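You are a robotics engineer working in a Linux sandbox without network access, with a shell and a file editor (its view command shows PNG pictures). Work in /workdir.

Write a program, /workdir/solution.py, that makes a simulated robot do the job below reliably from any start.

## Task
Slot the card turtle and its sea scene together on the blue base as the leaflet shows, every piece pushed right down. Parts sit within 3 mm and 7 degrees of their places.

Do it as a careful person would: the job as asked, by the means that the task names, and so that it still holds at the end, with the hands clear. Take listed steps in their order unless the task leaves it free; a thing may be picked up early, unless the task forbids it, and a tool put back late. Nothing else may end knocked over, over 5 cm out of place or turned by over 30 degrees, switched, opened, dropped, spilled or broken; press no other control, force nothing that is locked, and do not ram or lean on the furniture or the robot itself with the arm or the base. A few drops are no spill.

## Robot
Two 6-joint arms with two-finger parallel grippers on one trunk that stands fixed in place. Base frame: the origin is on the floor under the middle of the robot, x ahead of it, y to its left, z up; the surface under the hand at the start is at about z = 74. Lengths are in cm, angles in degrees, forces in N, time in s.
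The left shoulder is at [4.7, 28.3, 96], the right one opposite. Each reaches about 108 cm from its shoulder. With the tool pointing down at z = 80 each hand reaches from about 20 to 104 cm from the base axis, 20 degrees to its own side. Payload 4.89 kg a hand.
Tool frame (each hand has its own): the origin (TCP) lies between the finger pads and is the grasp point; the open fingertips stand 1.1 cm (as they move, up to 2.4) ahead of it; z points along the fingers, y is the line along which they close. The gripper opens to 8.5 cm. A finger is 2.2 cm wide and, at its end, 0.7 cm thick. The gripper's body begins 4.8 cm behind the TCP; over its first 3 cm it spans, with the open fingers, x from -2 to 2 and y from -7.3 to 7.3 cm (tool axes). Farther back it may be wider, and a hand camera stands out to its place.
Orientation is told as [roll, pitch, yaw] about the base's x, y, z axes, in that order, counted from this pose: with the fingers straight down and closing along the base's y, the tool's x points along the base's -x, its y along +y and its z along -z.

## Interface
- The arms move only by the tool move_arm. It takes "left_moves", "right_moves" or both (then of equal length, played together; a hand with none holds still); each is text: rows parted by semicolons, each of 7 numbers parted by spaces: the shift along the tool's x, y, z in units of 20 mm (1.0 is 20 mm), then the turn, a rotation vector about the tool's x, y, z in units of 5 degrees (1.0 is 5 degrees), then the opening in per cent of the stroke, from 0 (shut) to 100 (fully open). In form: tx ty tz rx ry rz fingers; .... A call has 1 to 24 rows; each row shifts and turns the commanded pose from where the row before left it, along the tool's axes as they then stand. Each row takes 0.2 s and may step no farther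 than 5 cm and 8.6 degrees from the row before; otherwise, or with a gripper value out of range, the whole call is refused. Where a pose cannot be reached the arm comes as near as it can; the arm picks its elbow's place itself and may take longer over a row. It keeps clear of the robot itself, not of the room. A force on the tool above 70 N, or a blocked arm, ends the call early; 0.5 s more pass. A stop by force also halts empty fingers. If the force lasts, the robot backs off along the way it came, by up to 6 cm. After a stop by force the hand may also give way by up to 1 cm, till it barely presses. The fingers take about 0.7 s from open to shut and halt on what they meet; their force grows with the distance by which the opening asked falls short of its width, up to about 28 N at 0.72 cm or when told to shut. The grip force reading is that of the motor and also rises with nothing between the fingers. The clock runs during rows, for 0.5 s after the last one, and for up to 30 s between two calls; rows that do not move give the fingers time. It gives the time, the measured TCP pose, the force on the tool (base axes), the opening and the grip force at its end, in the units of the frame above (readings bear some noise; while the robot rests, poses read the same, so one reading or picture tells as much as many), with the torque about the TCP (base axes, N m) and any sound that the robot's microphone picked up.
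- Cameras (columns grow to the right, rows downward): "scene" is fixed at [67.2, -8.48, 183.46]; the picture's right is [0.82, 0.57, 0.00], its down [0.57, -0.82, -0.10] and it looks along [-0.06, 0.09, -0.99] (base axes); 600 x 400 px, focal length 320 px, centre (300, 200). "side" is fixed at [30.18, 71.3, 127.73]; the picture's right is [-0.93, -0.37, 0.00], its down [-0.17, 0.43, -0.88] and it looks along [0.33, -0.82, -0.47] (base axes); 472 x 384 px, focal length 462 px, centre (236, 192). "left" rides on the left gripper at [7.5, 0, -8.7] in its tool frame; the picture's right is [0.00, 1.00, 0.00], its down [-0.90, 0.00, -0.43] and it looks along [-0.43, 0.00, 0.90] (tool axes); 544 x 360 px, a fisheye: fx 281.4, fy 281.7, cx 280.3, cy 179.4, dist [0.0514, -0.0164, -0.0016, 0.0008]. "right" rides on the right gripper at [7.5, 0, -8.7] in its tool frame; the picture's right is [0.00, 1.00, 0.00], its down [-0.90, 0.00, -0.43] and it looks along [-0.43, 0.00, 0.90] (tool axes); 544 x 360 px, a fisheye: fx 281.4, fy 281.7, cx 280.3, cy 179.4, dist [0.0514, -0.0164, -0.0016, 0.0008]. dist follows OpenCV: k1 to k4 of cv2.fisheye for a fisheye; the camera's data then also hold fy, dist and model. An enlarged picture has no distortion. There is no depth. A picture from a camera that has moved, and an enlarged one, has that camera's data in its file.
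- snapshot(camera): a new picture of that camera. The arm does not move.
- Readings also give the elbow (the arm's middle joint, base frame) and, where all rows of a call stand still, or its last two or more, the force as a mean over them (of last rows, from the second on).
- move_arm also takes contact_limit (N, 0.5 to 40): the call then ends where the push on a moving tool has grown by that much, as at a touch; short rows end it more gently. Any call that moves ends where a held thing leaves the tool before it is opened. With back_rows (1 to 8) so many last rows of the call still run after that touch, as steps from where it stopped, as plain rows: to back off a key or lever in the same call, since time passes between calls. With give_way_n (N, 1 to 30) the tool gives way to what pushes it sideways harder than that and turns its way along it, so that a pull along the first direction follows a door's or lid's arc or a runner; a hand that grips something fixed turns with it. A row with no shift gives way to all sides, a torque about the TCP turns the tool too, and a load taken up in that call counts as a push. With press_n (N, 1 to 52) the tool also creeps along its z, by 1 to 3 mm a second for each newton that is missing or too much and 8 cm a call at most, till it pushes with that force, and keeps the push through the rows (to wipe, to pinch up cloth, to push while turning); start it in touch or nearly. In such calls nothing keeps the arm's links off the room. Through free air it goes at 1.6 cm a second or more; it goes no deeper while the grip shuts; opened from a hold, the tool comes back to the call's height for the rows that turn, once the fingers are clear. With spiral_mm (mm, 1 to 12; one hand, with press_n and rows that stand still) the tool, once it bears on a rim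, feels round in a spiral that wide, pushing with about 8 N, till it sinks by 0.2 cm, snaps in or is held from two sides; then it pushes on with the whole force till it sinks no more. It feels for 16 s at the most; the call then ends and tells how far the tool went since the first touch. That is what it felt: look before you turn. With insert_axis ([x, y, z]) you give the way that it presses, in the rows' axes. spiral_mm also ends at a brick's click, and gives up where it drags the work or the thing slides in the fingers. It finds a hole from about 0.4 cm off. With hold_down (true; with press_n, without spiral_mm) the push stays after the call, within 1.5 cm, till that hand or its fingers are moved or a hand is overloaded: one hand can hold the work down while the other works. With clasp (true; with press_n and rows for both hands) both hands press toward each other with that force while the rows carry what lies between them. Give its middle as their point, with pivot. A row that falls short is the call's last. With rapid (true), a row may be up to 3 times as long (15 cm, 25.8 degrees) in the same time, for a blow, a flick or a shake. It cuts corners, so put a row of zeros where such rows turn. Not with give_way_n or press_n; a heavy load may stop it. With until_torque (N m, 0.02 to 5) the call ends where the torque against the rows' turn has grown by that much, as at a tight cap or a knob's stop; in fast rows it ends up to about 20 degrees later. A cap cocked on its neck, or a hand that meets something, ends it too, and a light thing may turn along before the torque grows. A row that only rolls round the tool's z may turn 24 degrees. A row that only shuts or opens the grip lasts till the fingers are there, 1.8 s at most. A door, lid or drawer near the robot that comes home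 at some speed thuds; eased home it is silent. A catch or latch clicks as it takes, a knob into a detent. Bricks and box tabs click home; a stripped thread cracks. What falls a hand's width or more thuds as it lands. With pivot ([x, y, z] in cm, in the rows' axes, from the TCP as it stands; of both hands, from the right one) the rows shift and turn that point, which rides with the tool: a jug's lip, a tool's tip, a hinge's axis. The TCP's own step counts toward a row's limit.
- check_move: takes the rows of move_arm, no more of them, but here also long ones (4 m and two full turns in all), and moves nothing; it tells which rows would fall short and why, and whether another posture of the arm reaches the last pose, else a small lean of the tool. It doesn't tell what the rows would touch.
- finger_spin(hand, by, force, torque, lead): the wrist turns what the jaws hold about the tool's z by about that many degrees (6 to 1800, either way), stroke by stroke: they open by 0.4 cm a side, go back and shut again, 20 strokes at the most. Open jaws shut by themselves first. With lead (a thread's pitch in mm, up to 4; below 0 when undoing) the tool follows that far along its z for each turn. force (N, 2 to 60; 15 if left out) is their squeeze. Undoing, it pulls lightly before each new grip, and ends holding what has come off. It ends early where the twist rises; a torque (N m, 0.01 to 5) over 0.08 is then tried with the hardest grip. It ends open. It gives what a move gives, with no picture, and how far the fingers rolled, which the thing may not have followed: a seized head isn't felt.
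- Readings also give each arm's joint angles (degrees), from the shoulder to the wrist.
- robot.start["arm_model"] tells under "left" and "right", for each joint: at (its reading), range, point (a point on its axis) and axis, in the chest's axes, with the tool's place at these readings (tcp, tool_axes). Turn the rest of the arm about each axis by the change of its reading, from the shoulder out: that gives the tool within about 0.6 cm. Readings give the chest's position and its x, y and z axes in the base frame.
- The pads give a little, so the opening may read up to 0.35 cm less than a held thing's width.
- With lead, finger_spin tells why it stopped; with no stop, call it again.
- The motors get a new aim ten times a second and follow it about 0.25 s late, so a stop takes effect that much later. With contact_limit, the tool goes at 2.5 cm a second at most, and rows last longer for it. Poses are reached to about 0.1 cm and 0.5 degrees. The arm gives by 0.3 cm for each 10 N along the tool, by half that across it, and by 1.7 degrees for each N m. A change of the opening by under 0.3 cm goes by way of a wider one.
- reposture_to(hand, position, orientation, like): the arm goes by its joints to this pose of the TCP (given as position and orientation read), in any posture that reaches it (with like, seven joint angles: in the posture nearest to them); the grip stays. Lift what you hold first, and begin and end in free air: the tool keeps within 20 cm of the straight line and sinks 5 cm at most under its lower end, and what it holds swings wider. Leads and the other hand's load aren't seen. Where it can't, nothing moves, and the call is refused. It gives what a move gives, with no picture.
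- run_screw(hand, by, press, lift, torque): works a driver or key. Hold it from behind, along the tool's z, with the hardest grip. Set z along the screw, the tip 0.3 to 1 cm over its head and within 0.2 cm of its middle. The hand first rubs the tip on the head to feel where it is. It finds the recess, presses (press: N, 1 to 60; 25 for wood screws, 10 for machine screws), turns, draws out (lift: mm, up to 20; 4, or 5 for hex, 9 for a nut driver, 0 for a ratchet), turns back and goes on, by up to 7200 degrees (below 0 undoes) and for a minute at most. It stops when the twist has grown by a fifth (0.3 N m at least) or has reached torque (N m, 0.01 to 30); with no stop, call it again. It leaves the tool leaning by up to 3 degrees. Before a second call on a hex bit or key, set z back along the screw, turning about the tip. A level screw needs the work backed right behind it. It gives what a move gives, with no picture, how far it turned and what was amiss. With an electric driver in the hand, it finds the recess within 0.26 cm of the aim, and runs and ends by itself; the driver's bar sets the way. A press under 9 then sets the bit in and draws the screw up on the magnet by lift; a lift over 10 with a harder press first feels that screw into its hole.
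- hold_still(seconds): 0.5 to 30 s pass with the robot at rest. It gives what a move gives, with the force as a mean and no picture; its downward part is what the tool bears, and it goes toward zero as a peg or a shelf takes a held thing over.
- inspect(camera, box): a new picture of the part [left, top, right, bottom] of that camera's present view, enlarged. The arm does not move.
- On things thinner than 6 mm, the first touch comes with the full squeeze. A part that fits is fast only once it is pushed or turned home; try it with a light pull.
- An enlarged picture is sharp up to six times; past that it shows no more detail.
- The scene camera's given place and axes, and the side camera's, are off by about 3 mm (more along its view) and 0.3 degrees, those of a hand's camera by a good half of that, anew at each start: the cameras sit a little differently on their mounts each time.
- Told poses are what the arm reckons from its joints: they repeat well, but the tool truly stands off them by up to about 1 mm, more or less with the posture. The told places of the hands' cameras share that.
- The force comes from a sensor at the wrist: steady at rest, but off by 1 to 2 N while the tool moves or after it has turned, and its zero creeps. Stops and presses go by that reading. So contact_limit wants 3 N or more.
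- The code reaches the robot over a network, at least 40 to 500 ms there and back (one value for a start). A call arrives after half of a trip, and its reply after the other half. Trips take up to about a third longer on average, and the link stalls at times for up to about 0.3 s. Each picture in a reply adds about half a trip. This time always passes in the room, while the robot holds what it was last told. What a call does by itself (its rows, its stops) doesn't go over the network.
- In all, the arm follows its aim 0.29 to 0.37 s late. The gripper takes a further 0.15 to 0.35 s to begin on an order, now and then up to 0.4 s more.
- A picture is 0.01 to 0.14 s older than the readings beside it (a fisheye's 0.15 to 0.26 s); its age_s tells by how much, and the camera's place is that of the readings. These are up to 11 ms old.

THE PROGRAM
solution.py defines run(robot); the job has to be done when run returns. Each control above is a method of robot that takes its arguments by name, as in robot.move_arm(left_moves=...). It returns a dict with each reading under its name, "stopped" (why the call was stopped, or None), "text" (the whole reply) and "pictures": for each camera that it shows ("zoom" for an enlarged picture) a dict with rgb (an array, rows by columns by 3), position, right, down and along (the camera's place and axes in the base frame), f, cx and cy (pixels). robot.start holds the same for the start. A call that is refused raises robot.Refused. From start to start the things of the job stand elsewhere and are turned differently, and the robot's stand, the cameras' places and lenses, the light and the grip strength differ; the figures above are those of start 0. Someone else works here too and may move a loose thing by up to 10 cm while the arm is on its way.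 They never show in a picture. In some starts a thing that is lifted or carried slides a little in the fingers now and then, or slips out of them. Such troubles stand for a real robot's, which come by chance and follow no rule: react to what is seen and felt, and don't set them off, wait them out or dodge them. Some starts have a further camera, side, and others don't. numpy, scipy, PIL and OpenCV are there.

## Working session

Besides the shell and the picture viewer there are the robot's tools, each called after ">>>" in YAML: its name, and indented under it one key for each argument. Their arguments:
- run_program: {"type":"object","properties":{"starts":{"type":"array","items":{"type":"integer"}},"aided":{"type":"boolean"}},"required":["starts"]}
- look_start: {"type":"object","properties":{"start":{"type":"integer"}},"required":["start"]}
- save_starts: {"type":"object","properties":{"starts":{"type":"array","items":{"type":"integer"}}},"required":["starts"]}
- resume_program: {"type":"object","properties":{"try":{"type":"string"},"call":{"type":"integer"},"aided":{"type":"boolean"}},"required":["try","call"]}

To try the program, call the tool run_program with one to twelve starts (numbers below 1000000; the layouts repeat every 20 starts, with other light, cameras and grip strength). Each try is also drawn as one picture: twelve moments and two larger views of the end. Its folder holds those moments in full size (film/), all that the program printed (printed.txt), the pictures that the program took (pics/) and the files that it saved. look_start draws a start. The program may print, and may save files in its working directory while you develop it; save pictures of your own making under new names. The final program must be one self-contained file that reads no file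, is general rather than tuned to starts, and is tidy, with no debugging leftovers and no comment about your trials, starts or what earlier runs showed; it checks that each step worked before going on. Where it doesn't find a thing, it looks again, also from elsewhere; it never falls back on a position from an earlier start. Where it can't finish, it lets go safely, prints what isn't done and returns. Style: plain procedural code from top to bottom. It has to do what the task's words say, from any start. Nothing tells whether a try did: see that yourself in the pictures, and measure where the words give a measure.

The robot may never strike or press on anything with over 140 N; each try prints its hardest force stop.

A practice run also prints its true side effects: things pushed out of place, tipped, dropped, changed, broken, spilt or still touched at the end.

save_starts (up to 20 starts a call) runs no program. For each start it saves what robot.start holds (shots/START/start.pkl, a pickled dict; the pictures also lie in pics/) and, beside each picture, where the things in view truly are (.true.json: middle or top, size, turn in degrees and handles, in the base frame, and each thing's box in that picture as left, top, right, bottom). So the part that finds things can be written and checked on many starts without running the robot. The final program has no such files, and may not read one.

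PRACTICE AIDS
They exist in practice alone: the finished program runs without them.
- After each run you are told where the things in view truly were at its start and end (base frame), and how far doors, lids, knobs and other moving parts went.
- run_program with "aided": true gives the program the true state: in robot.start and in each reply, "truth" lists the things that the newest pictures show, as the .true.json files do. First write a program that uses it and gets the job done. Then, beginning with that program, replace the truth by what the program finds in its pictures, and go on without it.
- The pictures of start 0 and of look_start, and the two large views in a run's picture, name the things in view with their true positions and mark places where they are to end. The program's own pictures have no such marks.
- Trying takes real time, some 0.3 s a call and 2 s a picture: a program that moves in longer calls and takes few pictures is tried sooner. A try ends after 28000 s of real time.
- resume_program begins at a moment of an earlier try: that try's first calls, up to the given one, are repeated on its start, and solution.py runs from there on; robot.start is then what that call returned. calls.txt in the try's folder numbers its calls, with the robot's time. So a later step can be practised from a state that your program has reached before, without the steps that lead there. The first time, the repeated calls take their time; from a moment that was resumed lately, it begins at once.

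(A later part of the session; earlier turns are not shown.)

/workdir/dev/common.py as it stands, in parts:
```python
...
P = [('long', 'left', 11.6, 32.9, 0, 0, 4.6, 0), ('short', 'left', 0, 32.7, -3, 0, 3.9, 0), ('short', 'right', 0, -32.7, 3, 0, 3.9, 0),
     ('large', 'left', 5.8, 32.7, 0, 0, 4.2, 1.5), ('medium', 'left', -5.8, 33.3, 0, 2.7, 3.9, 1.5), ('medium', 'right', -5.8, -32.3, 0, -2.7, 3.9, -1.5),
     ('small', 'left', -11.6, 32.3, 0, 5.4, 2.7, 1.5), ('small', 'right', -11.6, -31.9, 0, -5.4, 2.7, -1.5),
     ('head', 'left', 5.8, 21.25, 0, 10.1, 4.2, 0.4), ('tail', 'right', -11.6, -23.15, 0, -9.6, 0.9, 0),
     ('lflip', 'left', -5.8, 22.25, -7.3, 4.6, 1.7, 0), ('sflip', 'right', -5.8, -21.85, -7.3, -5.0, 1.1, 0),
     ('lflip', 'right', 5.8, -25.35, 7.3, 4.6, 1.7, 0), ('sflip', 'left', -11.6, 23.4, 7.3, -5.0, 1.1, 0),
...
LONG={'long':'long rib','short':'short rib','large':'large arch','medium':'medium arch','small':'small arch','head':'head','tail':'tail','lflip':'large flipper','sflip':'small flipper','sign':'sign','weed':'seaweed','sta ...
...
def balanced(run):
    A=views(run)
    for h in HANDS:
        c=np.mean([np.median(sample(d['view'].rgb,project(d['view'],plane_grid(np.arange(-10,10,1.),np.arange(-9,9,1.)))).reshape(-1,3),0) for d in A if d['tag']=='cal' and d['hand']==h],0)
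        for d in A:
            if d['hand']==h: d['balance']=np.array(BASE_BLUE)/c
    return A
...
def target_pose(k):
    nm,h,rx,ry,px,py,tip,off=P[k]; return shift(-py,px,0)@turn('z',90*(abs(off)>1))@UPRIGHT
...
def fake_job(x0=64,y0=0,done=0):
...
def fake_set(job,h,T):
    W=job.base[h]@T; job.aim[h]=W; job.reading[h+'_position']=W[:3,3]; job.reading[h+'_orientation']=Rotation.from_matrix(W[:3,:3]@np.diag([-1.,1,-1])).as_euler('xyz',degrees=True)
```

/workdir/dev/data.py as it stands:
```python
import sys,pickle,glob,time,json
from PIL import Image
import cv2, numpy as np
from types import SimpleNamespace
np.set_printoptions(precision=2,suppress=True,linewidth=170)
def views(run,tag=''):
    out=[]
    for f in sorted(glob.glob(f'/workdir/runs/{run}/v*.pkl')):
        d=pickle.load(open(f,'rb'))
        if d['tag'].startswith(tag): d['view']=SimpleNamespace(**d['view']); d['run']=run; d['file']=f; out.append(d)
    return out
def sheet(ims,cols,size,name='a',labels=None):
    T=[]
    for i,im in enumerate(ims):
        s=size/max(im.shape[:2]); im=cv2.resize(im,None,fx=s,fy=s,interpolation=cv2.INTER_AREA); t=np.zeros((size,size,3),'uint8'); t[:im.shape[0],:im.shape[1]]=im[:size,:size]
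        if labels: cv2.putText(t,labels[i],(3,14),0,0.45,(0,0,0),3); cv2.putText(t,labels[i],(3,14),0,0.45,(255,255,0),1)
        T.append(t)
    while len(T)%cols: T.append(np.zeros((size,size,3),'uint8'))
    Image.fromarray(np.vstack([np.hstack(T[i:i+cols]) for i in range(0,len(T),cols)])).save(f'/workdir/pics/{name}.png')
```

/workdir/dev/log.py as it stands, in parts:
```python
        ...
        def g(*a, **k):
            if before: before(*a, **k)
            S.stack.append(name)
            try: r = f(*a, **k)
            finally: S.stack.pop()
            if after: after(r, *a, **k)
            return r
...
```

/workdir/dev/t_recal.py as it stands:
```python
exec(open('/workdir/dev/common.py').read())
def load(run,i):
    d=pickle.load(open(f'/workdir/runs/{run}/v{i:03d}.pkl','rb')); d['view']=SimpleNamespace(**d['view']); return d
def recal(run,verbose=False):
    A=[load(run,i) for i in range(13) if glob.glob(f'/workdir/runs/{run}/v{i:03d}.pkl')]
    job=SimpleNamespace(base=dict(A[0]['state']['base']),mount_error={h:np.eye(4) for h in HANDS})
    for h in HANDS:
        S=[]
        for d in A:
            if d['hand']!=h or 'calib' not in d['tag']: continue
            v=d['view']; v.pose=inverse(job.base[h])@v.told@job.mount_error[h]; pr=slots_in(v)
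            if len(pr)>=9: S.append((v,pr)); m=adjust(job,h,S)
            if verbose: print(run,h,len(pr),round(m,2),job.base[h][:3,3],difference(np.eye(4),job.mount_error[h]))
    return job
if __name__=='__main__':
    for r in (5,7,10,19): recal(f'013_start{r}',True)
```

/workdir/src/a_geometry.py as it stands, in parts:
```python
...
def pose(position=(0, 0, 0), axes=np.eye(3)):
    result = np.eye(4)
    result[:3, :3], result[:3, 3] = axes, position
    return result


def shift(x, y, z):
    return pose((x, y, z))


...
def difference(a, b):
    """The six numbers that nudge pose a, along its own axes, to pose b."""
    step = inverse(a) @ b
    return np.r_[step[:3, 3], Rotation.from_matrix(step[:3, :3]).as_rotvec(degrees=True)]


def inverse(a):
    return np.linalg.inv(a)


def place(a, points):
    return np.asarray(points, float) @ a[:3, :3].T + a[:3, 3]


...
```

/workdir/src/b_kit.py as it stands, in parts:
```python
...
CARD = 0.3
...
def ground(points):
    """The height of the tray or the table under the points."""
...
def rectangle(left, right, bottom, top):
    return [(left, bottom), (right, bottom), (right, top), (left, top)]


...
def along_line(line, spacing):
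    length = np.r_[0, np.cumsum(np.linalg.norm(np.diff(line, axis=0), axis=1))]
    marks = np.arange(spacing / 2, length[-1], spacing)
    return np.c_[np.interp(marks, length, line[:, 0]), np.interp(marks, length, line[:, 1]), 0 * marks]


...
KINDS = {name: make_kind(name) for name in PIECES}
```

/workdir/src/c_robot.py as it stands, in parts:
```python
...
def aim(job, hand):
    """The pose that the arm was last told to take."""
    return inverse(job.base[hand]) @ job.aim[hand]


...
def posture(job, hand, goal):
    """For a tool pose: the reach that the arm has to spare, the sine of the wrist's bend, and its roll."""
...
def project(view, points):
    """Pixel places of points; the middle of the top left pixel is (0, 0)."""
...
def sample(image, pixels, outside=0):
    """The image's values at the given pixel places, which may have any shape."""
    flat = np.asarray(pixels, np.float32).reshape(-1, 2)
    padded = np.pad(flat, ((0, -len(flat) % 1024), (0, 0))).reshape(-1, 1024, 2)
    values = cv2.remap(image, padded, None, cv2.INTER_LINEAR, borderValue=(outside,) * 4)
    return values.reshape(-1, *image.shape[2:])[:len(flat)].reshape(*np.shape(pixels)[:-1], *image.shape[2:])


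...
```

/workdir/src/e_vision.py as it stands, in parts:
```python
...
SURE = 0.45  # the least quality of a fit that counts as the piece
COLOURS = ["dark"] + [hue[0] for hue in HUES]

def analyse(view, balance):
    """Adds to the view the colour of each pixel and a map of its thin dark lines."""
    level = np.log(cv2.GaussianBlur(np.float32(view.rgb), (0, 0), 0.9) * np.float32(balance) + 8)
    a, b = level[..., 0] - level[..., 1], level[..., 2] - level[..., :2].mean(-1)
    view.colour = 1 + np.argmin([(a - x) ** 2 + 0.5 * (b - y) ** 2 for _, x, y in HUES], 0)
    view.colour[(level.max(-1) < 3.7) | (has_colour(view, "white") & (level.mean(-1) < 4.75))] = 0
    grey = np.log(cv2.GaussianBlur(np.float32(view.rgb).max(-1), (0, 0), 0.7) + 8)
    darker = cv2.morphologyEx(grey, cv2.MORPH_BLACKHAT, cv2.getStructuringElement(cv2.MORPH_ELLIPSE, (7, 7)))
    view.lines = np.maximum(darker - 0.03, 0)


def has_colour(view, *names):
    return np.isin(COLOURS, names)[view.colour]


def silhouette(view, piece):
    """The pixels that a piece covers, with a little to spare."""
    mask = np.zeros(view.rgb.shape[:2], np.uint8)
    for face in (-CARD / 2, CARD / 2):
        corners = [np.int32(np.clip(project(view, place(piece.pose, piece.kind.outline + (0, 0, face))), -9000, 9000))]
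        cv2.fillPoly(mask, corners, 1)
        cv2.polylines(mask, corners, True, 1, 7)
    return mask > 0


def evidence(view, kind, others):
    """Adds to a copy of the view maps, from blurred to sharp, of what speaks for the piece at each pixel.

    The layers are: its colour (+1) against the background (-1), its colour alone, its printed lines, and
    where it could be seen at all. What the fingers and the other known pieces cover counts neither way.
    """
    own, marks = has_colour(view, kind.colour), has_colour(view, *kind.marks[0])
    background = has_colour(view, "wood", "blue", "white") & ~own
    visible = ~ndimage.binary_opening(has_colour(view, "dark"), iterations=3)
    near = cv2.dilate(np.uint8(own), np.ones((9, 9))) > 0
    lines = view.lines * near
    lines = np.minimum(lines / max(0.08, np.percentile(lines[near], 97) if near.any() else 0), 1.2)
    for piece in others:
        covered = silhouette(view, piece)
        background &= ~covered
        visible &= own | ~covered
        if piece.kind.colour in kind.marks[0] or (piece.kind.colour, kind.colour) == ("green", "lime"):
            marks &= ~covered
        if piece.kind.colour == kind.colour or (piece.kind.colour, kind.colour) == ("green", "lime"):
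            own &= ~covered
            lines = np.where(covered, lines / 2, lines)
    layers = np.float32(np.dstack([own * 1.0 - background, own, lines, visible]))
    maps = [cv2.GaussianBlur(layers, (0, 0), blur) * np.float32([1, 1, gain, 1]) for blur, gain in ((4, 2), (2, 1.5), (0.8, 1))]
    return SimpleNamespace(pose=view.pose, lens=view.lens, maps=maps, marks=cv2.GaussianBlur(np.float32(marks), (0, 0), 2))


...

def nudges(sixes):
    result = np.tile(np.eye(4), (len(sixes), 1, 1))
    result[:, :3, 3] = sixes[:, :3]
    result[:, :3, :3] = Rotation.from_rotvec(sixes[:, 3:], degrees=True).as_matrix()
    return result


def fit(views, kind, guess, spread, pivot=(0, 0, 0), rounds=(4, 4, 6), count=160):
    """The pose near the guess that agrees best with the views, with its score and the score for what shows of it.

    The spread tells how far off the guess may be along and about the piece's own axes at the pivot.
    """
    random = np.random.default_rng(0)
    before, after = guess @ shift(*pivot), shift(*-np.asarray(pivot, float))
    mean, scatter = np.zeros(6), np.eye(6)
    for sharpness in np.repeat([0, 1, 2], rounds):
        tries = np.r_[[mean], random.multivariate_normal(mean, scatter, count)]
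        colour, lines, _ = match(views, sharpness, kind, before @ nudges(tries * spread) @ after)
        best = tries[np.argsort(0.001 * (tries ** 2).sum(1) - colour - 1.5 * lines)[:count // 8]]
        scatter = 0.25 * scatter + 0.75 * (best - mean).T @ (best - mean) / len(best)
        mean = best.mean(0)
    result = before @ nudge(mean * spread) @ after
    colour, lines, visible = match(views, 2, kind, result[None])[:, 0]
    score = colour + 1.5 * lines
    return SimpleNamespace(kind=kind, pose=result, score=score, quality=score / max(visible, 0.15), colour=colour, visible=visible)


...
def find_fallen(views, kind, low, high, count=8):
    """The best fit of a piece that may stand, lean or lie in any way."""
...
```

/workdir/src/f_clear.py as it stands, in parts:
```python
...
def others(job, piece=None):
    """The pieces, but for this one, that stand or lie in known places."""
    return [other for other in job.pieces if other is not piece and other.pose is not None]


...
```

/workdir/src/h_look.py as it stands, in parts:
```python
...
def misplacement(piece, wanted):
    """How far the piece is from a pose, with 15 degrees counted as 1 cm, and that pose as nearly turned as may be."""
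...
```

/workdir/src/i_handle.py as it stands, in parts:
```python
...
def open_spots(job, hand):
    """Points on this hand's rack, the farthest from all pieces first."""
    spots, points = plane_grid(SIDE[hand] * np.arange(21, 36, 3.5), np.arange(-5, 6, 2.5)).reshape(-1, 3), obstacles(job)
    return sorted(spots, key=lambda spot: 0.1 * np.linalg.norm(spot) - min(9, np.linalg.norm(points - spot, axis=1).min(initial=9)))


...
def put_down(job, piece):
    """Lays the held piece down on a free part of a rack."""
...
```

View /workdir/pics/a.png

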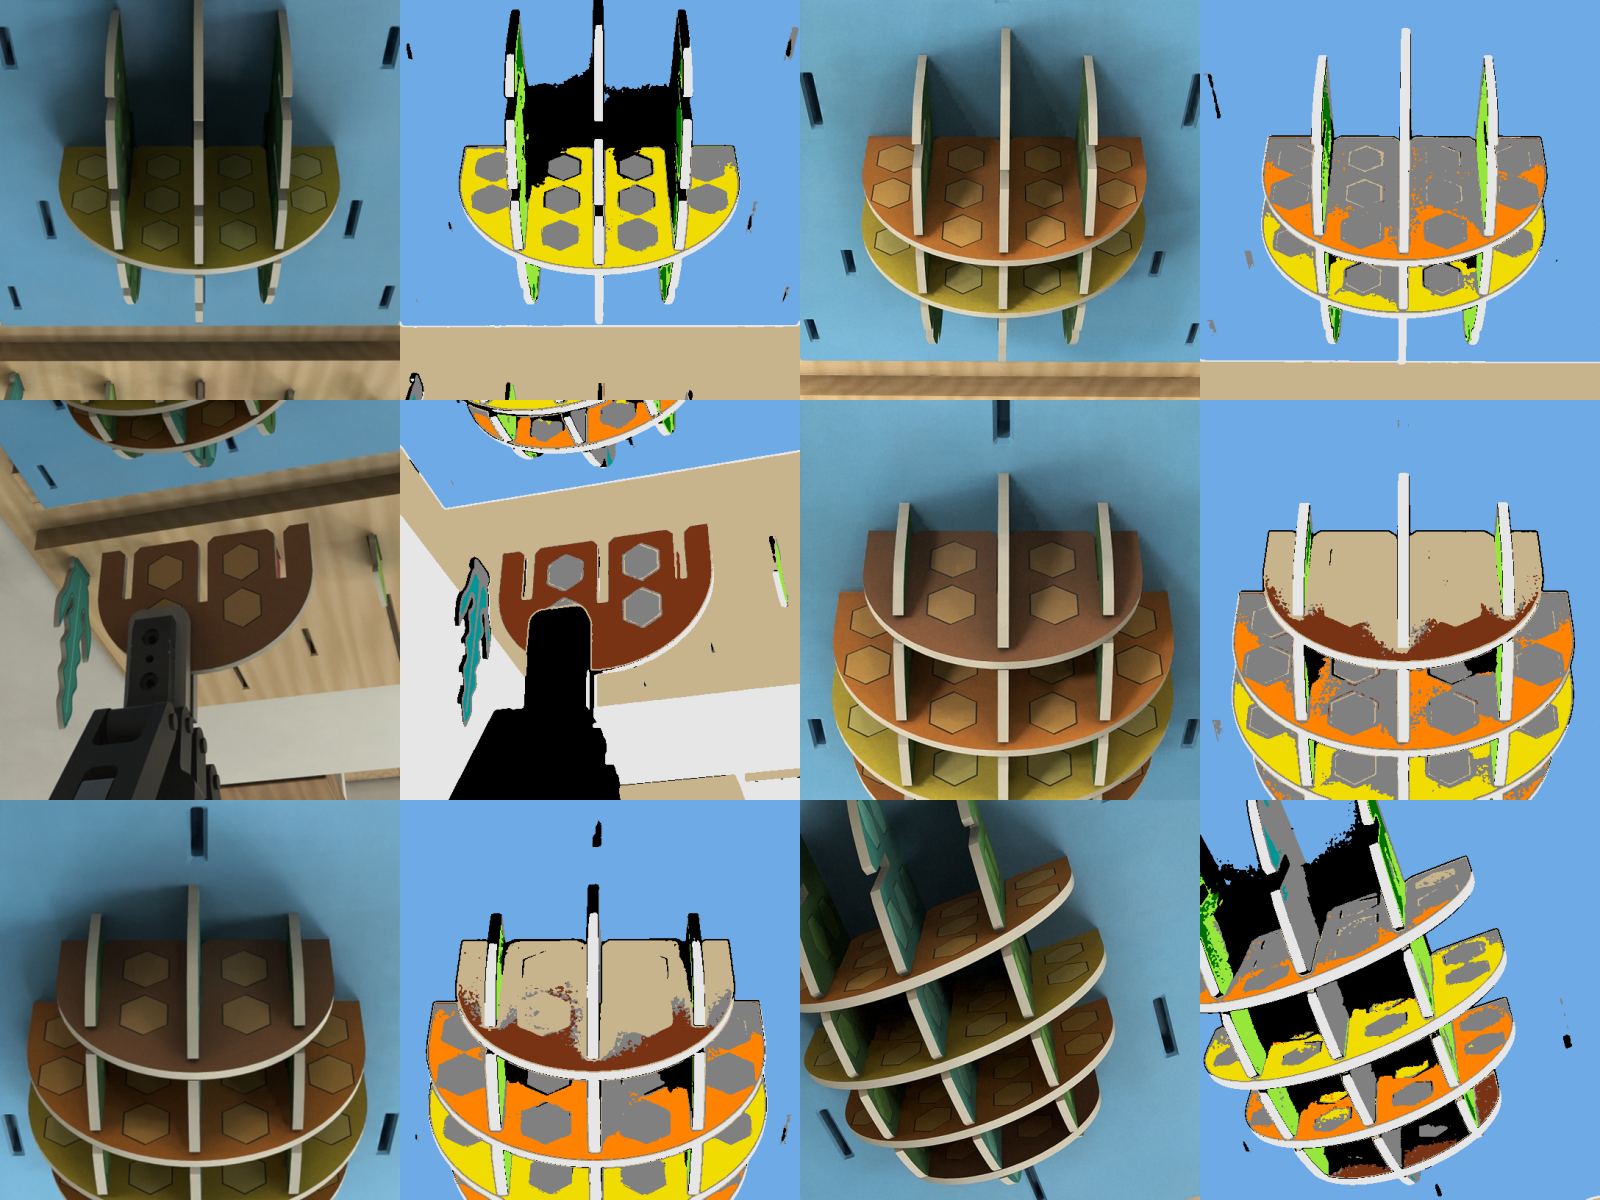

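```bash
cd /workdir && python - <<'EOF'
exec(open('/workdir/dev/common.py').read())
A=views('011_start5')
from collections import Counter
print(Counter(d['tag'].split()[0] for d in A)); print([d['tag'] for d in A[16:40]]); print(A[30].keys())
EOF
cat dev/t_col.py
```

```text
Counter({'look': 20, 'obs': 19, 'set': 19, 'cal': 10, 'survey': 6, 'trouble': 1, 'final': 1})
['look 0 long', 'obs 0 long', 'set 0 long', 'look 1 short', 'obs 1 short', 'set 1 short', 'look 2 short', 'obs 2 short', 'set 2 short', 'look 3 large', 'obs 3 large', 'set 3 large', 'look 4 medium', 'obs 4 medium', 'set 4 medium', 'look 5 medium', 'obs 5 medium', 'set 5 medium', 'look 6 small', 'obs 6 small', 'set 6 small', 'look 7 small', 'obs 7 small', 'set 7 small']
dict_keys(['tag', 'hand', 'view', 'tool', 'base', 'err', 'truth', 'reading', 'run', 'file'])
exec(open('/workdir/dev/common.py').read())
for n,k in KINDS.items(): print(n,len(k.lines),len(k.inside),len(k.ring),len(k.edge),k.symmetric,k.outline.min(0)[:2],k.outline.max(0)[:2])
R=[]
for s in (5,6,7,8,10):
    A=views(f'011_start{s}'); blue={}
    for h in HANDS:
        c=[np.median(sample(d['view'].rgb,project(d['view'],plane_grid(np.arange(-10,10,1.),np.arange(-9,9,1.)))).reshape(-1,3),0) for d in A if d['tag']=='cal' and d['hand']==h]
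        blue[h]=np.mean(c,0); print(s,h,blue[h],np.std(c,0))
    for d in A:
        t=d['tag'].split()
        if t[0] not in('look','obs'): continue
        k=int(t[1]); nm,h,rx,ry,px,py,tip,off=P[k]; kind=KINDS[LONG[nm]]; T=rack_pose(k)
        if t[0]=='obs': T=d['tool'][h]@inverse(shift(-ry-off,rx,tip+2.4)@pointing_down(90*SIDE[h]))@T
        side=np.sign(place(inverse(T),d['view'].pose[:3,3])[2])*0.15
        pts=kind.inside[(kind.inside[:,1]<tip-0.2) if t[0]=='obs' else (kind.inside[:,1]>1.2)]
        if not len(pts): continue
        c=sample(d['view'].rgb,project(d['view'],place(T,pts+(0,0,side)))).astype(float)
        R.append((kind.name,t[0],s,c*np.array([92,152,198])/blue[d['hand']],c))
        if t[0]=='look':
            w=sample(d['view'].rgb,project(d['view'],place(T,[[x,1.0*(abs(off)>1),z] for x in np.arange(-2,2,.3) for z in (1,1.5)]))).astype(float); R.append(('wood','look',s,w*np.array([92,152,198])/blue[d['hand']],w))
pickle.dump(R,open('/tmp/col.pkl','wb'))
im=np.full((800,1400,3),255,'uint8')
for j in (0,1):
  for n,t,s,c,c0 in R:
    c=(c,c0)[j]; L=np.log(c+8); a=(L[:,0]-L[:,1]); b=(L[:,2]-(L[:,0]+L[:,1])/2)
    for x,y,col in zip(a[::3],b[::3],c[::3]): cv2.circle(im,(int(300+x*250+700*j),int(250-y*250)),1,tuple(int(v) for v in (col/col.max()*200 if n!='wood' else (0,0,0))),-1)
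  cv2.line(im,(300+700*j,0),(300+700*j,900),(0,0,0)); cv2.line(im,(0,250),(1700,250),(0,0,0))
Image.fromarray(im).save('/workdir/pics/a.png')
for n in list(KINDS)+['wood']:
  for t in ('look','obs'):
    c=[np.median(r[3],0) for r in R if r[0]==n and r[1]==t and len(r[3])]
    if c: c=np.array(c); L=np.log(c+8); ab=np.c_[L[:,0]-L[:,1],L[:,2]-(L[:,0]+L[:,1])/2,L.mean(1)]; print(n,t,np.median(c,0).round(),np.median(ab,0),ab.std(0))
```

```bash
cd /workdir && cat > dev/t_set.py <<'EOF'
exec(open('/workdir/dev/common.py').read())
R={}
for s in (5,6,7,8,10):
    A=balanced(f'011_start{s}'); done=[]
    for d in A:
        t=d['tag'].split()
        if t[0]!='set': continue
        k=int(t[1]); kind=KINDS[LONG[P[k][0]]]; T=target_pose(k); v=d['view']; analyse(v,d['balance'])
        side=np.sign(place(inverse(T),v.pose[:3,3])[2])*0.15
        pts=place(T,kind.inside+(0,0,side)); c=sample(v.rgb,project(v,pts)).astype(float)*d['balance']; L=np.log(c+8); ab=np.c_[L[:,0]-L[:,1],L[:,2]-L[:,:2].mean(1),L.mean(1)]
        lab=np.array(COLOURS)[sample(np.uint8(v.colour),np.round(project(v,pts)))]
        f=fit([evidence(v,kind,done)],kind,T,(0.2,0.3,0,2,0,2)); done.append(SimpleNamespace(kind=kind,pose=T))
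        from collections import Counter
        R.setdefault(k,[]).append('%2d ab%s q %.2f s %.2f %s %s'%(s,np.median(ab,0),f.quality,f.score,difference(T,f.pose)[[0,1,3,5]],' '.join('%s:%d'%x for x in Counter(lab).most_common(3))))
for k,r in R.items(): print(P[k][0]); print('\n'.join(r))
EOF
python dev/t_set.py
```

```text
long
 5 ab[-0.84  0.43  4.65] q 1.61 s 1.09 [ 0.15 -0.05  0.07 -0.06] teal:90 blue:11 pale:3
 6 ab[-0.84  0.43  4.6 ] q 1.68 s 1.14 [ 0.05 -0.04  0.04 -0.02] teal:97 blue:6 pale:1
 7 ab[-0.84  0.43  4.59] q 1.64 s 1.11 [ 0.06  0.02 -0.16  0.09] teal:97 blue:6 pale:1
 8 ab[-0.85  0.45  4.57] q 1.64 s 1.11 [ 0.07 -0.   -0.27  0.04] teal:98 blue:6
10 ab[-0.85  0.44  4.69] q 1.61 s 1.08 [ 0.03 -0.02 -0.03  0.06] teal:97 blue:6 pale:1
short
 5 ab[-0.59 -0.27  4.35] q 2.05 s 1.16 [ 0.06 -0.08 -0.63  0.22] green:99 blue:6 pale:6
 6 ab[-0.58 -0.26  4.35] q 2.09 s 1.22 [-0.01 -0.12 -0.5   0.11] green:99 blue:6 pale:6
 7 ab[-0.58 -0.25  4.38] q 2.01 s 1.20 [ 0.03 -0.05 -0.5   0.24] green:99 blue:12
10 ab[-0.59 -0.25  4.45] q 1.85 s 1.15 [ 0.08 -0.06 -0.5   0.18] green:99 blue:6 pale:6
short
 5 ab[-0.56  0.18  4.44] q 2.00 s 0.30 [ 0.01 -0.04 -0.47 -0.07] pale:38 green:29 teal:22
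 6 ab[-0.58  0.22  4.38] q 1.92 s 0.29 [-0.03 -0.    0.26  0.  ] pale:36 green:27 teal:26
 7 ab[-0.57  0.23  4.4 ] q 1.66 s 0.25 [-0.12  0.06  1.7  -0.25] pale:37 teal:26 green:23
 8 ab[-0.67  0.31  4.57] q 1.77 s 0.28 [-0.12  0.06  1.17 -0.55] teal:52 green:24 pale:23
10 ab[-0.59  0.21  4.38] q 2.01 s 0.30 [-0.06  0.01 -0.08 -0.22] pale:33 teal:30 green:28
large
 5 ab[-0.35 -0.25  4.21] q 0.06 s 0.02 [-0.36 -0.29  2.15  1.17] pale:29 blue:26 yellow:22
 7 ab[-0.01 -0.76  4.07] q 2.69 s 0.92 [ 0.07 -0.06 -0.39  0.03] yellow:47 pale:21 dark:15
 8 ab[-0.01 -0.83  4.3 ] q 2.69 s 0.96 [ 0.11 -0.01 -0.26  0.05] yellow:55 pale:24 lime:9
10 ab[-0.02 -0.77  4.18] q 2.73 s 0.88 [ 0.08 -0.09 -0.39  0.09] yellow:45 pale:25 dark:13
medium
 5 ab[ 0.02 -0.64  4.16] q 2.47 s 0.37 [ 0.   -0.03  0.68  0.24] orange:26 yellow:20 pale:19
 6 ab[-0.33 -0.2   4.18] q -0.03 s -0.01 [-0.48 -0.62  0.86  5.15] pale:35 blue:20 lime:12
 8 ab[ 0.02 -0.84  4.21] q 2.79 s 0.42 [0.09 0.   0.28 0.16] orange:29 pale:22 yellow:20
10 ab[ 0.01 -0.7   4.17] q 2.34 s 0.35 [ 0.11 -0.03  0.1   0.05] pale:25 orange:23 yellow:19
medium
 5 ab[ 0.07 -0.67  4.5 ] q 0.18 s 0.03 [ 0.21 -0.21  2.19 -0.77] pale:51 white:18 yellow:11
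 6 ab[ 0.39 -0.87  4.54] q 0.89 s 0.49 [-0.2  -0.46  4.23 -2.34] orange:55 pale:30 white:9
 7 ab[ 0.03 -0.54  4.49] q 0.50 s 0.07 [-0.09 -0.08  0.12 -0.06] pale:46 yellow:18 white:17
 8 ab[ 0.11 -0.76  4.37] q 2.12 s 0.32 [-0.05 -0.07  0.2  -0.38] pale:33 orange:28 yellow:17
10 ab[ 0.07 -0.71  4.43] q 0.67 s 0.10 [ 0.03 -0.06  0.42 -0.25] pale:45 yellow:17 white:16
small
 5 ab[ 0.25 -0.69  3.89] q 1.06 s 0.16 [ 0.21 -0.17 -2.46  9.97] pale:33 orange:21 white:20
 6 ab[ 0.29 -0.73  4.01] q 0.24 s 0.04 [ 0.01 -0.05 -0.87 -0.14] orange:40 pale:38 dark:31
 8 ab[ 0.26 -0.81  4.01] q 1.19 s 0.18 [ 0.28 -0.06 -1.61  9.06] orange:33 pale:27 brown:20
10 ab[ 0.2  -0.63  3.95] q 1.07 s 0.16 [ 0.26 -0.17 -2.81  8.34] pale:31 white:21 yellow:19
small
 5 ab[ 0.17 -0.42  4.39] q 0.55 s 0.08 [ 0.54 -0.26 -3.44 -3.97] pale:59 wood:22 white:19
 6 ab[ 0.23 -0.65  4.62] q 0.03 s 0.01 [ 0.24 -0.32 -1.48 -0.76] pale:37 orange:33 wood:24
 8 ab[ 0.24 -0.61  4.28] q 0.82 s 0.12 [-0.03  0.25 -3.29  1.38] pale:37 orange:22 yellow:17
10 ab[ 0.17 -0.51  4.42] q 0.43 s 0.07 [ 0.61 -0.24 -2.76 -3.8 ] pale:57 wood:21 white:20
head
 5 ab[-0.32 -0.51  4.93] q 2.01 s 1.39 [ 0.09 -0.01 -0.92  1.16] lime:92 blue:10 white:3
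 8 ab[-0.56 -0.29  4.33] q 0.73 s 0.50 [-0.23 -0.06 -2.22 -3.06] green:60 lime:23 blue:9
10 ab[-0.31 -0.47  4.96] q 1.99 s 1.37 [ 0.13  0.06 -0.5   0.89] lime:92 blue:10 white:3
tail
 5 ab[-0.35 -0.36  4.36] q 2.23 s 1.51 [ 0.    0.05 -1.36 -0.29] lime:88 blue:18
 6 ab[-0.35 -0.4   4.53] q 2.13 s 1.48 [ 0.08 -0.01 -1.77 -0.85] lime:88 blue:18
 7 ab[-0.35 -0.4   4.49] q 2.08 s 1.43 [ 0.08 -0.1  -2.   -0.8 ] lime:88 blue:12 pale:6
 8 ab[-0.34 -0.41  4.46] q 1.84 s 1.28 [ 0.03 -0.09 -1.95 -0.78] lime:88 blue:13 pale:5
10 ab[-0.35 -0.39  4.45] q 2.17 s 1.50 [ 0.04  0.06 -1.58 -0.59] lime:88 blue:18
lflip
 5 ab[-0.33 -0.48  4.84] q 2.26 s 1.44 [ 0.09 -0.03 -1.31 -0.24] lime:93 pale:10 blue:7
 6 ab[-0.33 -0.47  4.86] q 2.30 s 1.47 [ 0.04 -0.04 -1.3  -0.36] lime:94 pale:9 blue:7
 7 ab[-0.32 -0.47  4.9 ] q 2.14 s 1.47 [-0.03  0.01 -1.05 -0.35] lime:92 pale:10 blue:8
 8 ab[-0.33 -0.45  4.95] q 2.18 s 1.50 [-0.01  0.02 -1.14 -0.28] lime:92 pale:11 blue:7
10 ab[-0.33 -0.47  4.92] q 2.24 s 1.41 [ 0.05  0.02 -1.   -0.22] lime:93 blue:14 pale:3
sflip
 5 ab[-0.34 -0.41  4.81] q 2.17 s 1.52 [ 0.06  0.02 -1.61 -0.8 ] lime:88 blue:18 pale:5
 7 ab[-0.34 -0.43  4.82] q 2.06 s 1.43 [ 0.18 -0.13 -1.96 -1.05] lime:94 blue:12 pale:5
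 8 ab[-0.35 -0.44  4.77] q 1.89 s 1.31 [-0.   -0.07 -1.52 -0.42] lime:90 blue:12 pale:9
10 ab[-0.34 -0.44  4.79] q 2.14 s 1.47 [ 0.05  0.02 -1.49 -0.71] lime:89 blue:18 pale:4
lflip
 5 ab[-0.32 -0.38  4.5 ] q 2.10 s 1.45 [ 0.07  0.   -1.03 -0.25] lime:99 pale:5 white:3
 6 ab[-0.33 -0.43  4.49] q 2.14 s 1.47 [ 0.03 -0.02 -1.09 -0.19] lime:93 pale:10 blue:7
 7 ab[-0.33 -0.41  4.56] q 2.16 s 1.49 [ 0.12 -0.14 -1.3  -0.2 ] lime:100 blue:7 pale:3
 8 ab[-0.31 -0.4   4.48] q 2.13 s 1.42 [ 0.09 -0.09 -1.26 -0.44] lime:102 white:4 blue:3
10 ab[-0.32 -0.41  4.46] q 2.09 s 1.44 [-0.02  0.   -0.93 -0.22] lime:97 pale:6 white:4
sflip
 5 ab[-0.31 -0.43  4.37] q 2.18 s 1.52 [-0.03  0.01 -1.82 -1.19] lime:92 blue:18 pale:1
 6 ab[-0.33 -0.4   4.38] q 2.10 s 1.48 [-0.01 -0.03 -1.97 -1.32] lime:90 blue:18 pale:3
 7 ab[-0.32 -0.41  4.28] q 2.17 s 1.52 [-0.   -0.07 -2.07 -1.27] lime:89 blue:12 pale:10
 8 ab[-0.33 -0.4   4.21] q 2.13 s 1.49 [-0.1  -0.05 -2.31 -1.34] lime:91 blue:12 pale:8
10 ab[-0.32 -0.41  4.39] q 2.08 s 1.46 [ 0.   -0.   -1.92 -1.3 ] lime:90 blue:18 pale:3
sign
 5 ab[-0.06  0.04  5.23] q 1.32 s 0.88 [ 0.08 -0.34 -4.09  0.09] white:90 pink:9 lime:5
 6 ab[-0.05  0.03  5.38] q 1.29 s 0.89 [-0.05  0.03 -1.33  0.13] white:93 pink:5 lime:4
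 7 ab[-0.05  0.03  5.2 ] q 1.27 s 0.81 [ 0.14 -0.52 -2.53 -0.08] white:87 dark:6 pink:6
 8 ab[-0.04  0.03  5.25] q 1.09 s 0.68 [ 0.08 -0.05  1.01 -0.08] white:90 pink:8 lime:5
10 ab[-0.06  0.05  4.98] q 0.71 s 0.36 [-0.39 -2.03  4.7   5.36] white:66 blue:35 dark:6
weed
 5 ab[-0.79  0.36  4.54] q 1.69 s 1.15 [ 0.13 -0.01 -0.17  0.34] teal:88 pale:12 blue:8
 6 ab[-0.76  0.36  4.49] q 1.70 s 1.16 [ 0.02 -0.03 -0.51  0.47] teal:72 pale:28 blue:8
 7 ab[-0.78  0.36  4.53] q 1.69 s 1.15 [ 0.02 -0.02 -0.48  0.45] teal:75 pale:26 blue:7
 8 ab[-0.8   0.38  4.46] q 1.71 s 1.16 [ 0.07  0.02 -0.32  0.34] teal:94 blue:8 pale:6
10 ab[-0.42  0.28  4.85] q 1.36 s 0.98 [-2.1   1.22 -4.41 -8.09] white:39 teal:27 blue:21
weed
 5 ab[-0.75  0.36  4.37] q 1.69 s 1.15 [ 0.08  0.01 -0.44 -0.35] teal:84 pale:16 blue:8
 6 ab[-0.78  0.37  4.44] q 1.69 s 1.16 [-0.01  0.01 -0.5  -0.39] teal:76 pale:24 blue:8
 7 ab[-0.78  0.37  4.51] q 1.70 s 1.16 [ 0.09 -0.08 -0.81 -0.41] teal:88 pale:15 blue:5
 8 ab[-0.78  0.37  4.35] q 1.71 s 1.17 [ 0.09 -0.12 -0.74 -0.54] teal:87 pale:17 blue:4
10 ab[-0.77  0.37  4.54] q 1.72 s 1.16 [ 0.08  0.02 -0.2  -0.21] teal:87 pale:13 blue:8
star
 5 ab[ 0.87 -0.49  4.65] q 1.99 s 1.37 [ 0.09 -0.03 -0.24  0.24] red:92 blue:12 brown:5
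 6 ab[ 0.84 -0.47  4.63] q 1.96 s 1.33 [ 0.01 -0.05 -0.28  0.09] red:89 blue:12 brown:7
 8 ab[ 0.86 -0.46  4.59] q 1.97 s 1.34 [-0.01 -0.05 -0.34  0.24] red:88 blue:12 brown:7
10 ab[ 0.86 -0.48  4.61] q 1.98 s 1.35 [ 0.13  0.02 -0.28  0.25] red:93 blue:12 brown:4
coral
 5 ab[0.26 0.04 5.13] q 1.79 s 1.23 [ 0.04 -0.02 -0.51 -0.3 ] pink:94 blue:18
 6 ab[ 0.34 -0.01  5.08] q 1.86 s 1.27 [ 0.13 -0.05 -0.47 -0.13] pink:94 blue:18
 7 ab[ 0.34 -0.01  5.16] q 1.79 s 1.21 [ 0.16 -0.14 -0.64 -0.2 ] pink:94 blue:12 white:4
 8 ab[ 0.37 -0.01  5.05] q 1.85 s 1.25 [ 0.05 -0.09 -0.23  0.01] pink:94 blue:13 dark:3
10 ab[ 0.33 -0.    5.02] q 1.87 s 1.27 [ 0.09  0.04 -0.29 -0.16] pink:94 blue:18
fish
 7 ab[0.27 0.43 4.97] q 1.94 s 1.36 [ 0.11 -0.15 -1.57 -0.15] purple:102 white:5 dark:1
 8 ab[0.28 0.44 4.85] q 1.97 s 1.38 [ 0.04 -0.17 -1.41  0.12] purple:102 white:5 dark:1
10 ab[0.27 0.42 4.92] q 2.02 s 1.42 [ 0.02  0.02 -1.28 -0.05] purple:104 white:3 dark:1
```

```bash
cd /workdir && python - <<'EOF'
s=open('src/e_vision.py').read()
s=s.replace('''    grey = np.log(cv2''','''    # The light from the base makes the brown card look like wood, but there is no wood in front of the base.
    on_base = covered_by(view, along_line(np.array(rectangle(-13, 13, -11, 11) + [(-13, -11)]), 2))
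    view.colour[on_base & has_colour(view, "wood")] = COLOURS.index("brown")
    grey = np.log(cv2''')
s=s.replace('''def silhouette(view, piece):
    """The pixels that a piece covers, with a little to spare."""
    mask = np.zeros(view.rgb.shape[:2], np.uint8)
    for face in (-CARD / 2, CARD / 2):
        corners = [np.int32(np.clip(project(view, place(piece.pose, piece.kind.outline + (0, 0, face))), -9000, 9000))]
        cv2.fillPoly(mask, corners, 1)
        cv2.polylines(mask, corners, True, 1, 7)
    return mask > 0
''','''def covered_by(view, *outlines):
    """The pixels inside the outlines, with a little to spare."""
    mask = np.zeros(view.rgb.shape[:2], np.uint8)
    for outline in outlines:
        corners = [np.int32(np.clip(project(view, outline), -9000, 9000))]
        cv2.fillPoly(mask, corners, 1)
        cv2.polylines(mask, corners, True, 1, 7)
    return mask > 0
''')
s=s.replace("covered = silhouette(view, piece)","covered = covered_by(view, *(place(piece.pose, piece.kind.outline + (0, 0, face)) for face in (-CARD / 2, CARD / 2)))")
s=s.replace(", colour=colour, visible=visible)",")")
open('src/e_vision.py','w').write(s)
EOF
cat >> dev/common.py <<'EOF'
def load(run,i):
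    d=pickle.load(open(f'/workdir/runs/{run}/v{i:03d}.pkl','rb')); d['view']=SimpleNamespace(**d['view']); return d
def job_of(d):
    st=d['state']; job=fake_job(); job.base=st['base']; job.aim=st['aim']; job.opening=st['opening']; job.balance=st['balance']; job.reading=st['reading']
    job.pieces=[SimpleNamespace(**dict(p,kind=KINDS[p['kind']])) for p in st['pieces']]
    return job,(job.pieces[st['cur']] if st['cur'] is not None else None)
EOF
cat > dev/e6.py <<'EOF'
__name__='x'
exec(open('/workdir/dev/t_recal.py').read())
run='013_start10'; J=recal(run)
def ev(i):
    d=load(run,i); job,p=job_of(d); v=d['view']; h=d['hand']; v.pose=inverse(J.base[h])@v.told@J.mount_error[h]; analyse(v,d['balance']); return evidence(v,p.kind,others(job,p)),p
for i in (29,32,35,38,132):
    e,p=ev(i); f=fit([e],p.kind,p.place,(0.2,0.3,0,2,0,2)); print(i,p.kind.name,'q %.2f s %.2f'%(f.quality,f.score),difference(p.place,f.pose))
for ii in ((39,40,41),(42,43,44,45),(133,134,135)):
    E=[ev(i) for i in ii]; p=E[0][1]; E=[e[0] for e in E]; t=time.time()
    f=find_fallen(E,p.kind,(-16,-16,-2),(16,16,11)); print('q %.2f s %.2f'%(f.quality,f.score),misplacement(f,p.place)[0],time.time()-t)
    f=fit(E,p.kind,p.place,(0.2,0.3,0.1,2,1,2)); print('  q %.2f s %.2f'%(f.quality,f.score),difference(p.place,f.pose))
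d=load('013_start7',240); job,p=job_of(d); print(p.hand,aim(job,'right'),aim(job,'left')[:3,3],open_spots(job,'right')[:3])
EOF
python dev/e6.py
```

```text
29 large arch q 1.66 s 1.02 [ 0.06 -0.04  0.   -0.41  0.    0.12]
32 medium arch q 1.75 s 0.55 [ 0.07 -0.14  0.    0.35  0.   -0.03]
35 medium arch q 2.49 s 0.80 [ 0.01 -0.12  0.   -0.25  0.    0.25]
38 small arch q 1.71 s 1.23 [-0.02 -0.17  0.    0.91  0.    0.03]
132 small arch q 1.72 s 1.24 [ 0.18 -0.17  0.   -1.29  0.    0.  ]
q 1.36 s 0.27 6.381740281585633 1.7899608612060547
  q 1.09 s 0.19 [-0.07 -0.03  0.12 -1.05 -0.61 -0.89]
q 1.50 s 0.25 0.059897345480262904 2.3734207153320312
  q 1.51 s 0.25 [-0.04 -0.04  0.    0.08 -0.41 -0.4 ]
q 1.93 s 0.29 6.501185831598394 1.6468732357025146
  q 1.09 s 0.22 [ 0.1  -0.03 -0.15  2.42  1.16  0.09]
right [[ 0.03  1.   -0.01  3.02]
 [ 1.   -0.03  0.02 -0.99]
 [ 0.02 -0.01 -1.   12.36]
 [ 0.    0.    0.    1.  ]] [-15.9   -5.02  23.31] [array([31.5, -2.5,  0. ]), array([35. , -2.5,  0. ]), array([31.5, -5. ,  0. ])]
```

```bash
cd /workdir && python - <<'EOF'
s=open('src/e_vision.py').read()
a=s.index('def evidence('); b=s.index('def nudges(')
s=s[:a]+'''def distances(view, piece):
    """For each pixel how far ahead of the camera the piece is; far away where it is not."""
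    local, lens, result = inverse(view.pose) @ piece.pose, view.lens, np.full(view.rgb.shape[:2], FAR, np.float32)
    rows, columns = np.nonzero(covered_by(view, *(place(piece.pose, piece.kind.outline + (0, 0, z)) for z in (-CARD / 2, CARD / 2))))
    rays = np.c_[columns - lens["cx"], rows - lens["cy"], np.full(len(rows), lens["f"])] / lens["f"]
    depths = place(local, piece.kind.outline)[:, 2].clip(1)
    result[rows, columns] = 1 / np.clip(rays @ local[:3, 2] / (local[:3, 3] @ local[:3, 2]), 1 / depths.max(), 1 / depths.min())
    return result


def evidence(view, kind, others):
    """Maps, from blurred to sharp, of what speaks for the piece at each pixel of the view.

    The layers are: its colour (+1) against the background (-1), its colour alone, its printed lines, and
    how far one can see there, past the fingers and the other known pieces.
    """
    own, marks = has_colour(view, kind.colour), has_colour(view, *kind.marks[0])
    background = has_colour(view, "wood", "blue", "white") & ~own
    sight = np.float32(FAR * ~ndimage.binary_opening(has_colour(view, "dark"), iterations=3))
    near = cv2.dilate(np.uint8(own), np.ones((9, 9))) > 0
    lines = view.lines * near
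    lines = np.minimum(lines / max(0.08, np.percentile(lines[near], 97) if near.any() else 0), 1.2)
    twins = np.zeros_like(own)
    for piece in others:
        ahead, colour = distances(view, piece), piece.kind.colour
        sight = np.minimum(sight, ahead)
        alike = colour == kind.colour or (colour, kind.colour) == ("green", "lime")
        if alike or colour in kind.marks[0]:
            marks &= ahead == FAR
        if alike:
            twins |= ahead < FAR
        else:
            background |= (ahead < FAR) & has_colour(view, colour)
    own &= ~twins
    layers = np.float32(np.dstack([own * 1.0 - background, own, lines / (1 + twins)]))
    maps = [np.dstack([cv2.GaussianBlur(layers, (0, 0), blur) * np.float32([1, 1, gain]), sight])
            for blur, gain in ((4, 2), (2, 1.5), (0.8, 1))]
    return SimpleNamespace(pose=view.pose, lens=view.lens, maps=maps, marks=cv2.GaussianBlur(np.float32(marks), (0, 0), 2))


def match(views, sharpness, kind, poses, stride=1):
    """For each of the poses: how well the piece's colour and its lines agree with the views, and how much shows."""
    groups = [points[::stride] for points in (kind.inside, kind.ring, kind.lines)]
    parts = np.cumsum([len(points) for points in groups[:2]])
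    poses = np.float32(poses)
    where = np.float32(np.concatenate(groups)) @ poses[:, :3, :3].transpose(0, 2, 1) + poses[:, None, :3, 3]
    above_ground = where[..., 2] > ground(where) - 0.05
    total = np.zeros((3, len(poses)))
    for view in views:
        to_camera = np.float32(view.pose[:3, 3]) - where
        direction = to_camera[:, :parts[0]].mean(1)
        facing = (direction * poses[:, :3, 2]).sum(1) / np.linalg.norm(direction, axis=1)
        face = np.float32(np.sign(facing) * CARD / 2)[:, None, None] * poses[:, None, :3, 2]
        values = sample(view.maps[sharpness], project(view, where + face))
        shown = above_ground & (values[..., 3] > -to_camera @ np.float32(view.pose[:3, 2]) - 0.4)
        inside, ring, lines = np.split(values * shown[..., None], parts, 1)
        total += np.abs(facing) * [inside[..., 0].mean(1) - ring[..., 1].mean(1), lines[..., 2].mean(1), shown.mean(1)]
    return total / len(views)


'''+s[b:]
s=s.replace('COLOURS = ["dark"]','FAR = 200.0\nCOLOURS = ["dark"]')
open('src/e_vision.py','w').write(s)
EOF
python dev/e6.py | head -12; cat dev/t_survey.py; python dev/t_survey.py
```

```text
29 large arch q 1.77 s 0.99 [ 0.06 -0.03  0.   -0.3   0.    0.14]
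32 medium arch q 0.93 s 0.54 [ 0.07 -0.13  0.    0.3   0.   -0.04]
35 medium arch q 1.34 s 0.79 [ 0.01 -0.12  0.   -0.26  0.    0.21]
38 small arch q 1.98 s 1.15 [-0.03 -0.16  0.    0.87  0.    0.05]
132 small arch q 2.01 s 1.21 [ 0.18 -0.17  0.   -1.21  0.    0.  ]
q 0.92 s 0.15 7.870173416409884 1.8186771869659424
  q 0.88 s 0.17 [-0.03  0.06  0.03 -0.77  0.3   0.7 ]
q 1.33 s 0.22 0.04942727804070402 2.348039150238037
  q 1.33 s 0.22 [-0.02 -0.04  0.    0.07 -0.16  0.01]
q 0.97 s 0.18 2.092638442440827 1.6866638660430908
  q 0.87 s 0.18 [0.09 0.06 0.02 0.89 0.32 0.54]
right [[ 0.03  1.   -0.01  3.02]
exec(open('/workdir/dev/common.py').read())
for s in map(int,sys.argv[1:]):
  A=balanced(f'011_start{s}'); wanted=[n for n,_,_ in LEAFLET]; known=[]
  for h in HANDS:
    t0=time.time(); V=[]
    for d in A:
        if d['tag']=='survey' and d['hand']==h: analyse(d['view'],d['balance']); V.append(d['view'])
    x=sorted([17*SIDE[h],41*SIDE[h]]); F=find_in_rack(V,wanted,known,(x[0],-14,0),(x[1],14,12)); out=[]; known+=F
    for f in F:
        wanted.remove(f.kind.name)
        k=min(range(20),key=lambda k:np.linalg.norm(rack_pose(k)[:2,3]-f.pose[:2,3])); e=difference(rack_pose(k),f.pose)
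        good=LONG[P[k][0]]==f.kind.name and np.abs(e[:3]).max()<0.4 and np.abs(e[3:]).max()<5
        out.append('%s %.2f/%.2f'%(P[k][0] if good else 'BAD '+f.kind.name+'@'+P[k][0]+str(e),f.score,f.quality))
    print(s,h,'%.0fs'%(time.time()-t0),', '.join(out))
  print('missing',wanted)
```

```bash
cd /workdir && python dev/t_survey.py 5 10; python - <<'EOF'
exec(open('/workdir/dev/common.py').read())
d=load('013_start7',240); job,p=job_of(d); hand='right'
def move(job,hand,*g,**k): print('move',g[-1][:3,3])
def drive(job,hand,g,**k): print('drive',[x[:3,3] for x in g])
fake_set(job,'right',shift(0,0,3)@aim(job,'right'))
try: put_down(job,p)
except Trouble as t: print(t)
print(posture(job,hand,aim(job,hand)), posture(job,hand,shift(28,0,0)@aim(job,hand)))
EOF
```

```text
5 left 16s head 1.10/1.79, weed 0.85/1.31, star 0.84/1.65, lflip 0.66/1.97, short 0.60/1.25, large 0.60/1.31, long 0.49/0.98, sflip 0.49/1.97, medium 0.40/1.39, small 0.21/1.06
5 right 7s fish 0.99/1.82, lflip 0.98/1.91, weed 0.83/1.33, coral 0.67/1.17, sflip 0.61/1.92, tail 0.49/2.02, short 0.43/0.93, medium 0.39/1.35, sign 0.28/0.70, small 0.23/1.19
missing []
10 left 18s head 1.10/1.81, weed 0.90/1.39, star 0.86/1.70, lflip 0.67/2.01, short 0.61/1.27, large 0.60/1.34, long 0.56/1.11, sflip 0.48/1.91, medium 0.42/1.43, small 0.24/1.19
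10 right 8s fish 1.01/1.82, lflip 0.97/1.94, weed 0.78/1.38, coral 0.69/1.17, sflip 0.62/1.93, short 0.53/1.11, tail 0.52/2.07, medium 0.41/1.35, sign 0.29/0.65, small 0.23/1.15
missing []
the right hand has no clear way
namespace(spare=np.float64(20.175889082357756), bend=np.float64(0.9999987550510828), roll=np.float64(-153.39611420554877)) namespace(spare=np.float64(31.41360809134178), bend=np.float64(0.9999658369680939), roll=np.float64(-178.74553476100044))
```

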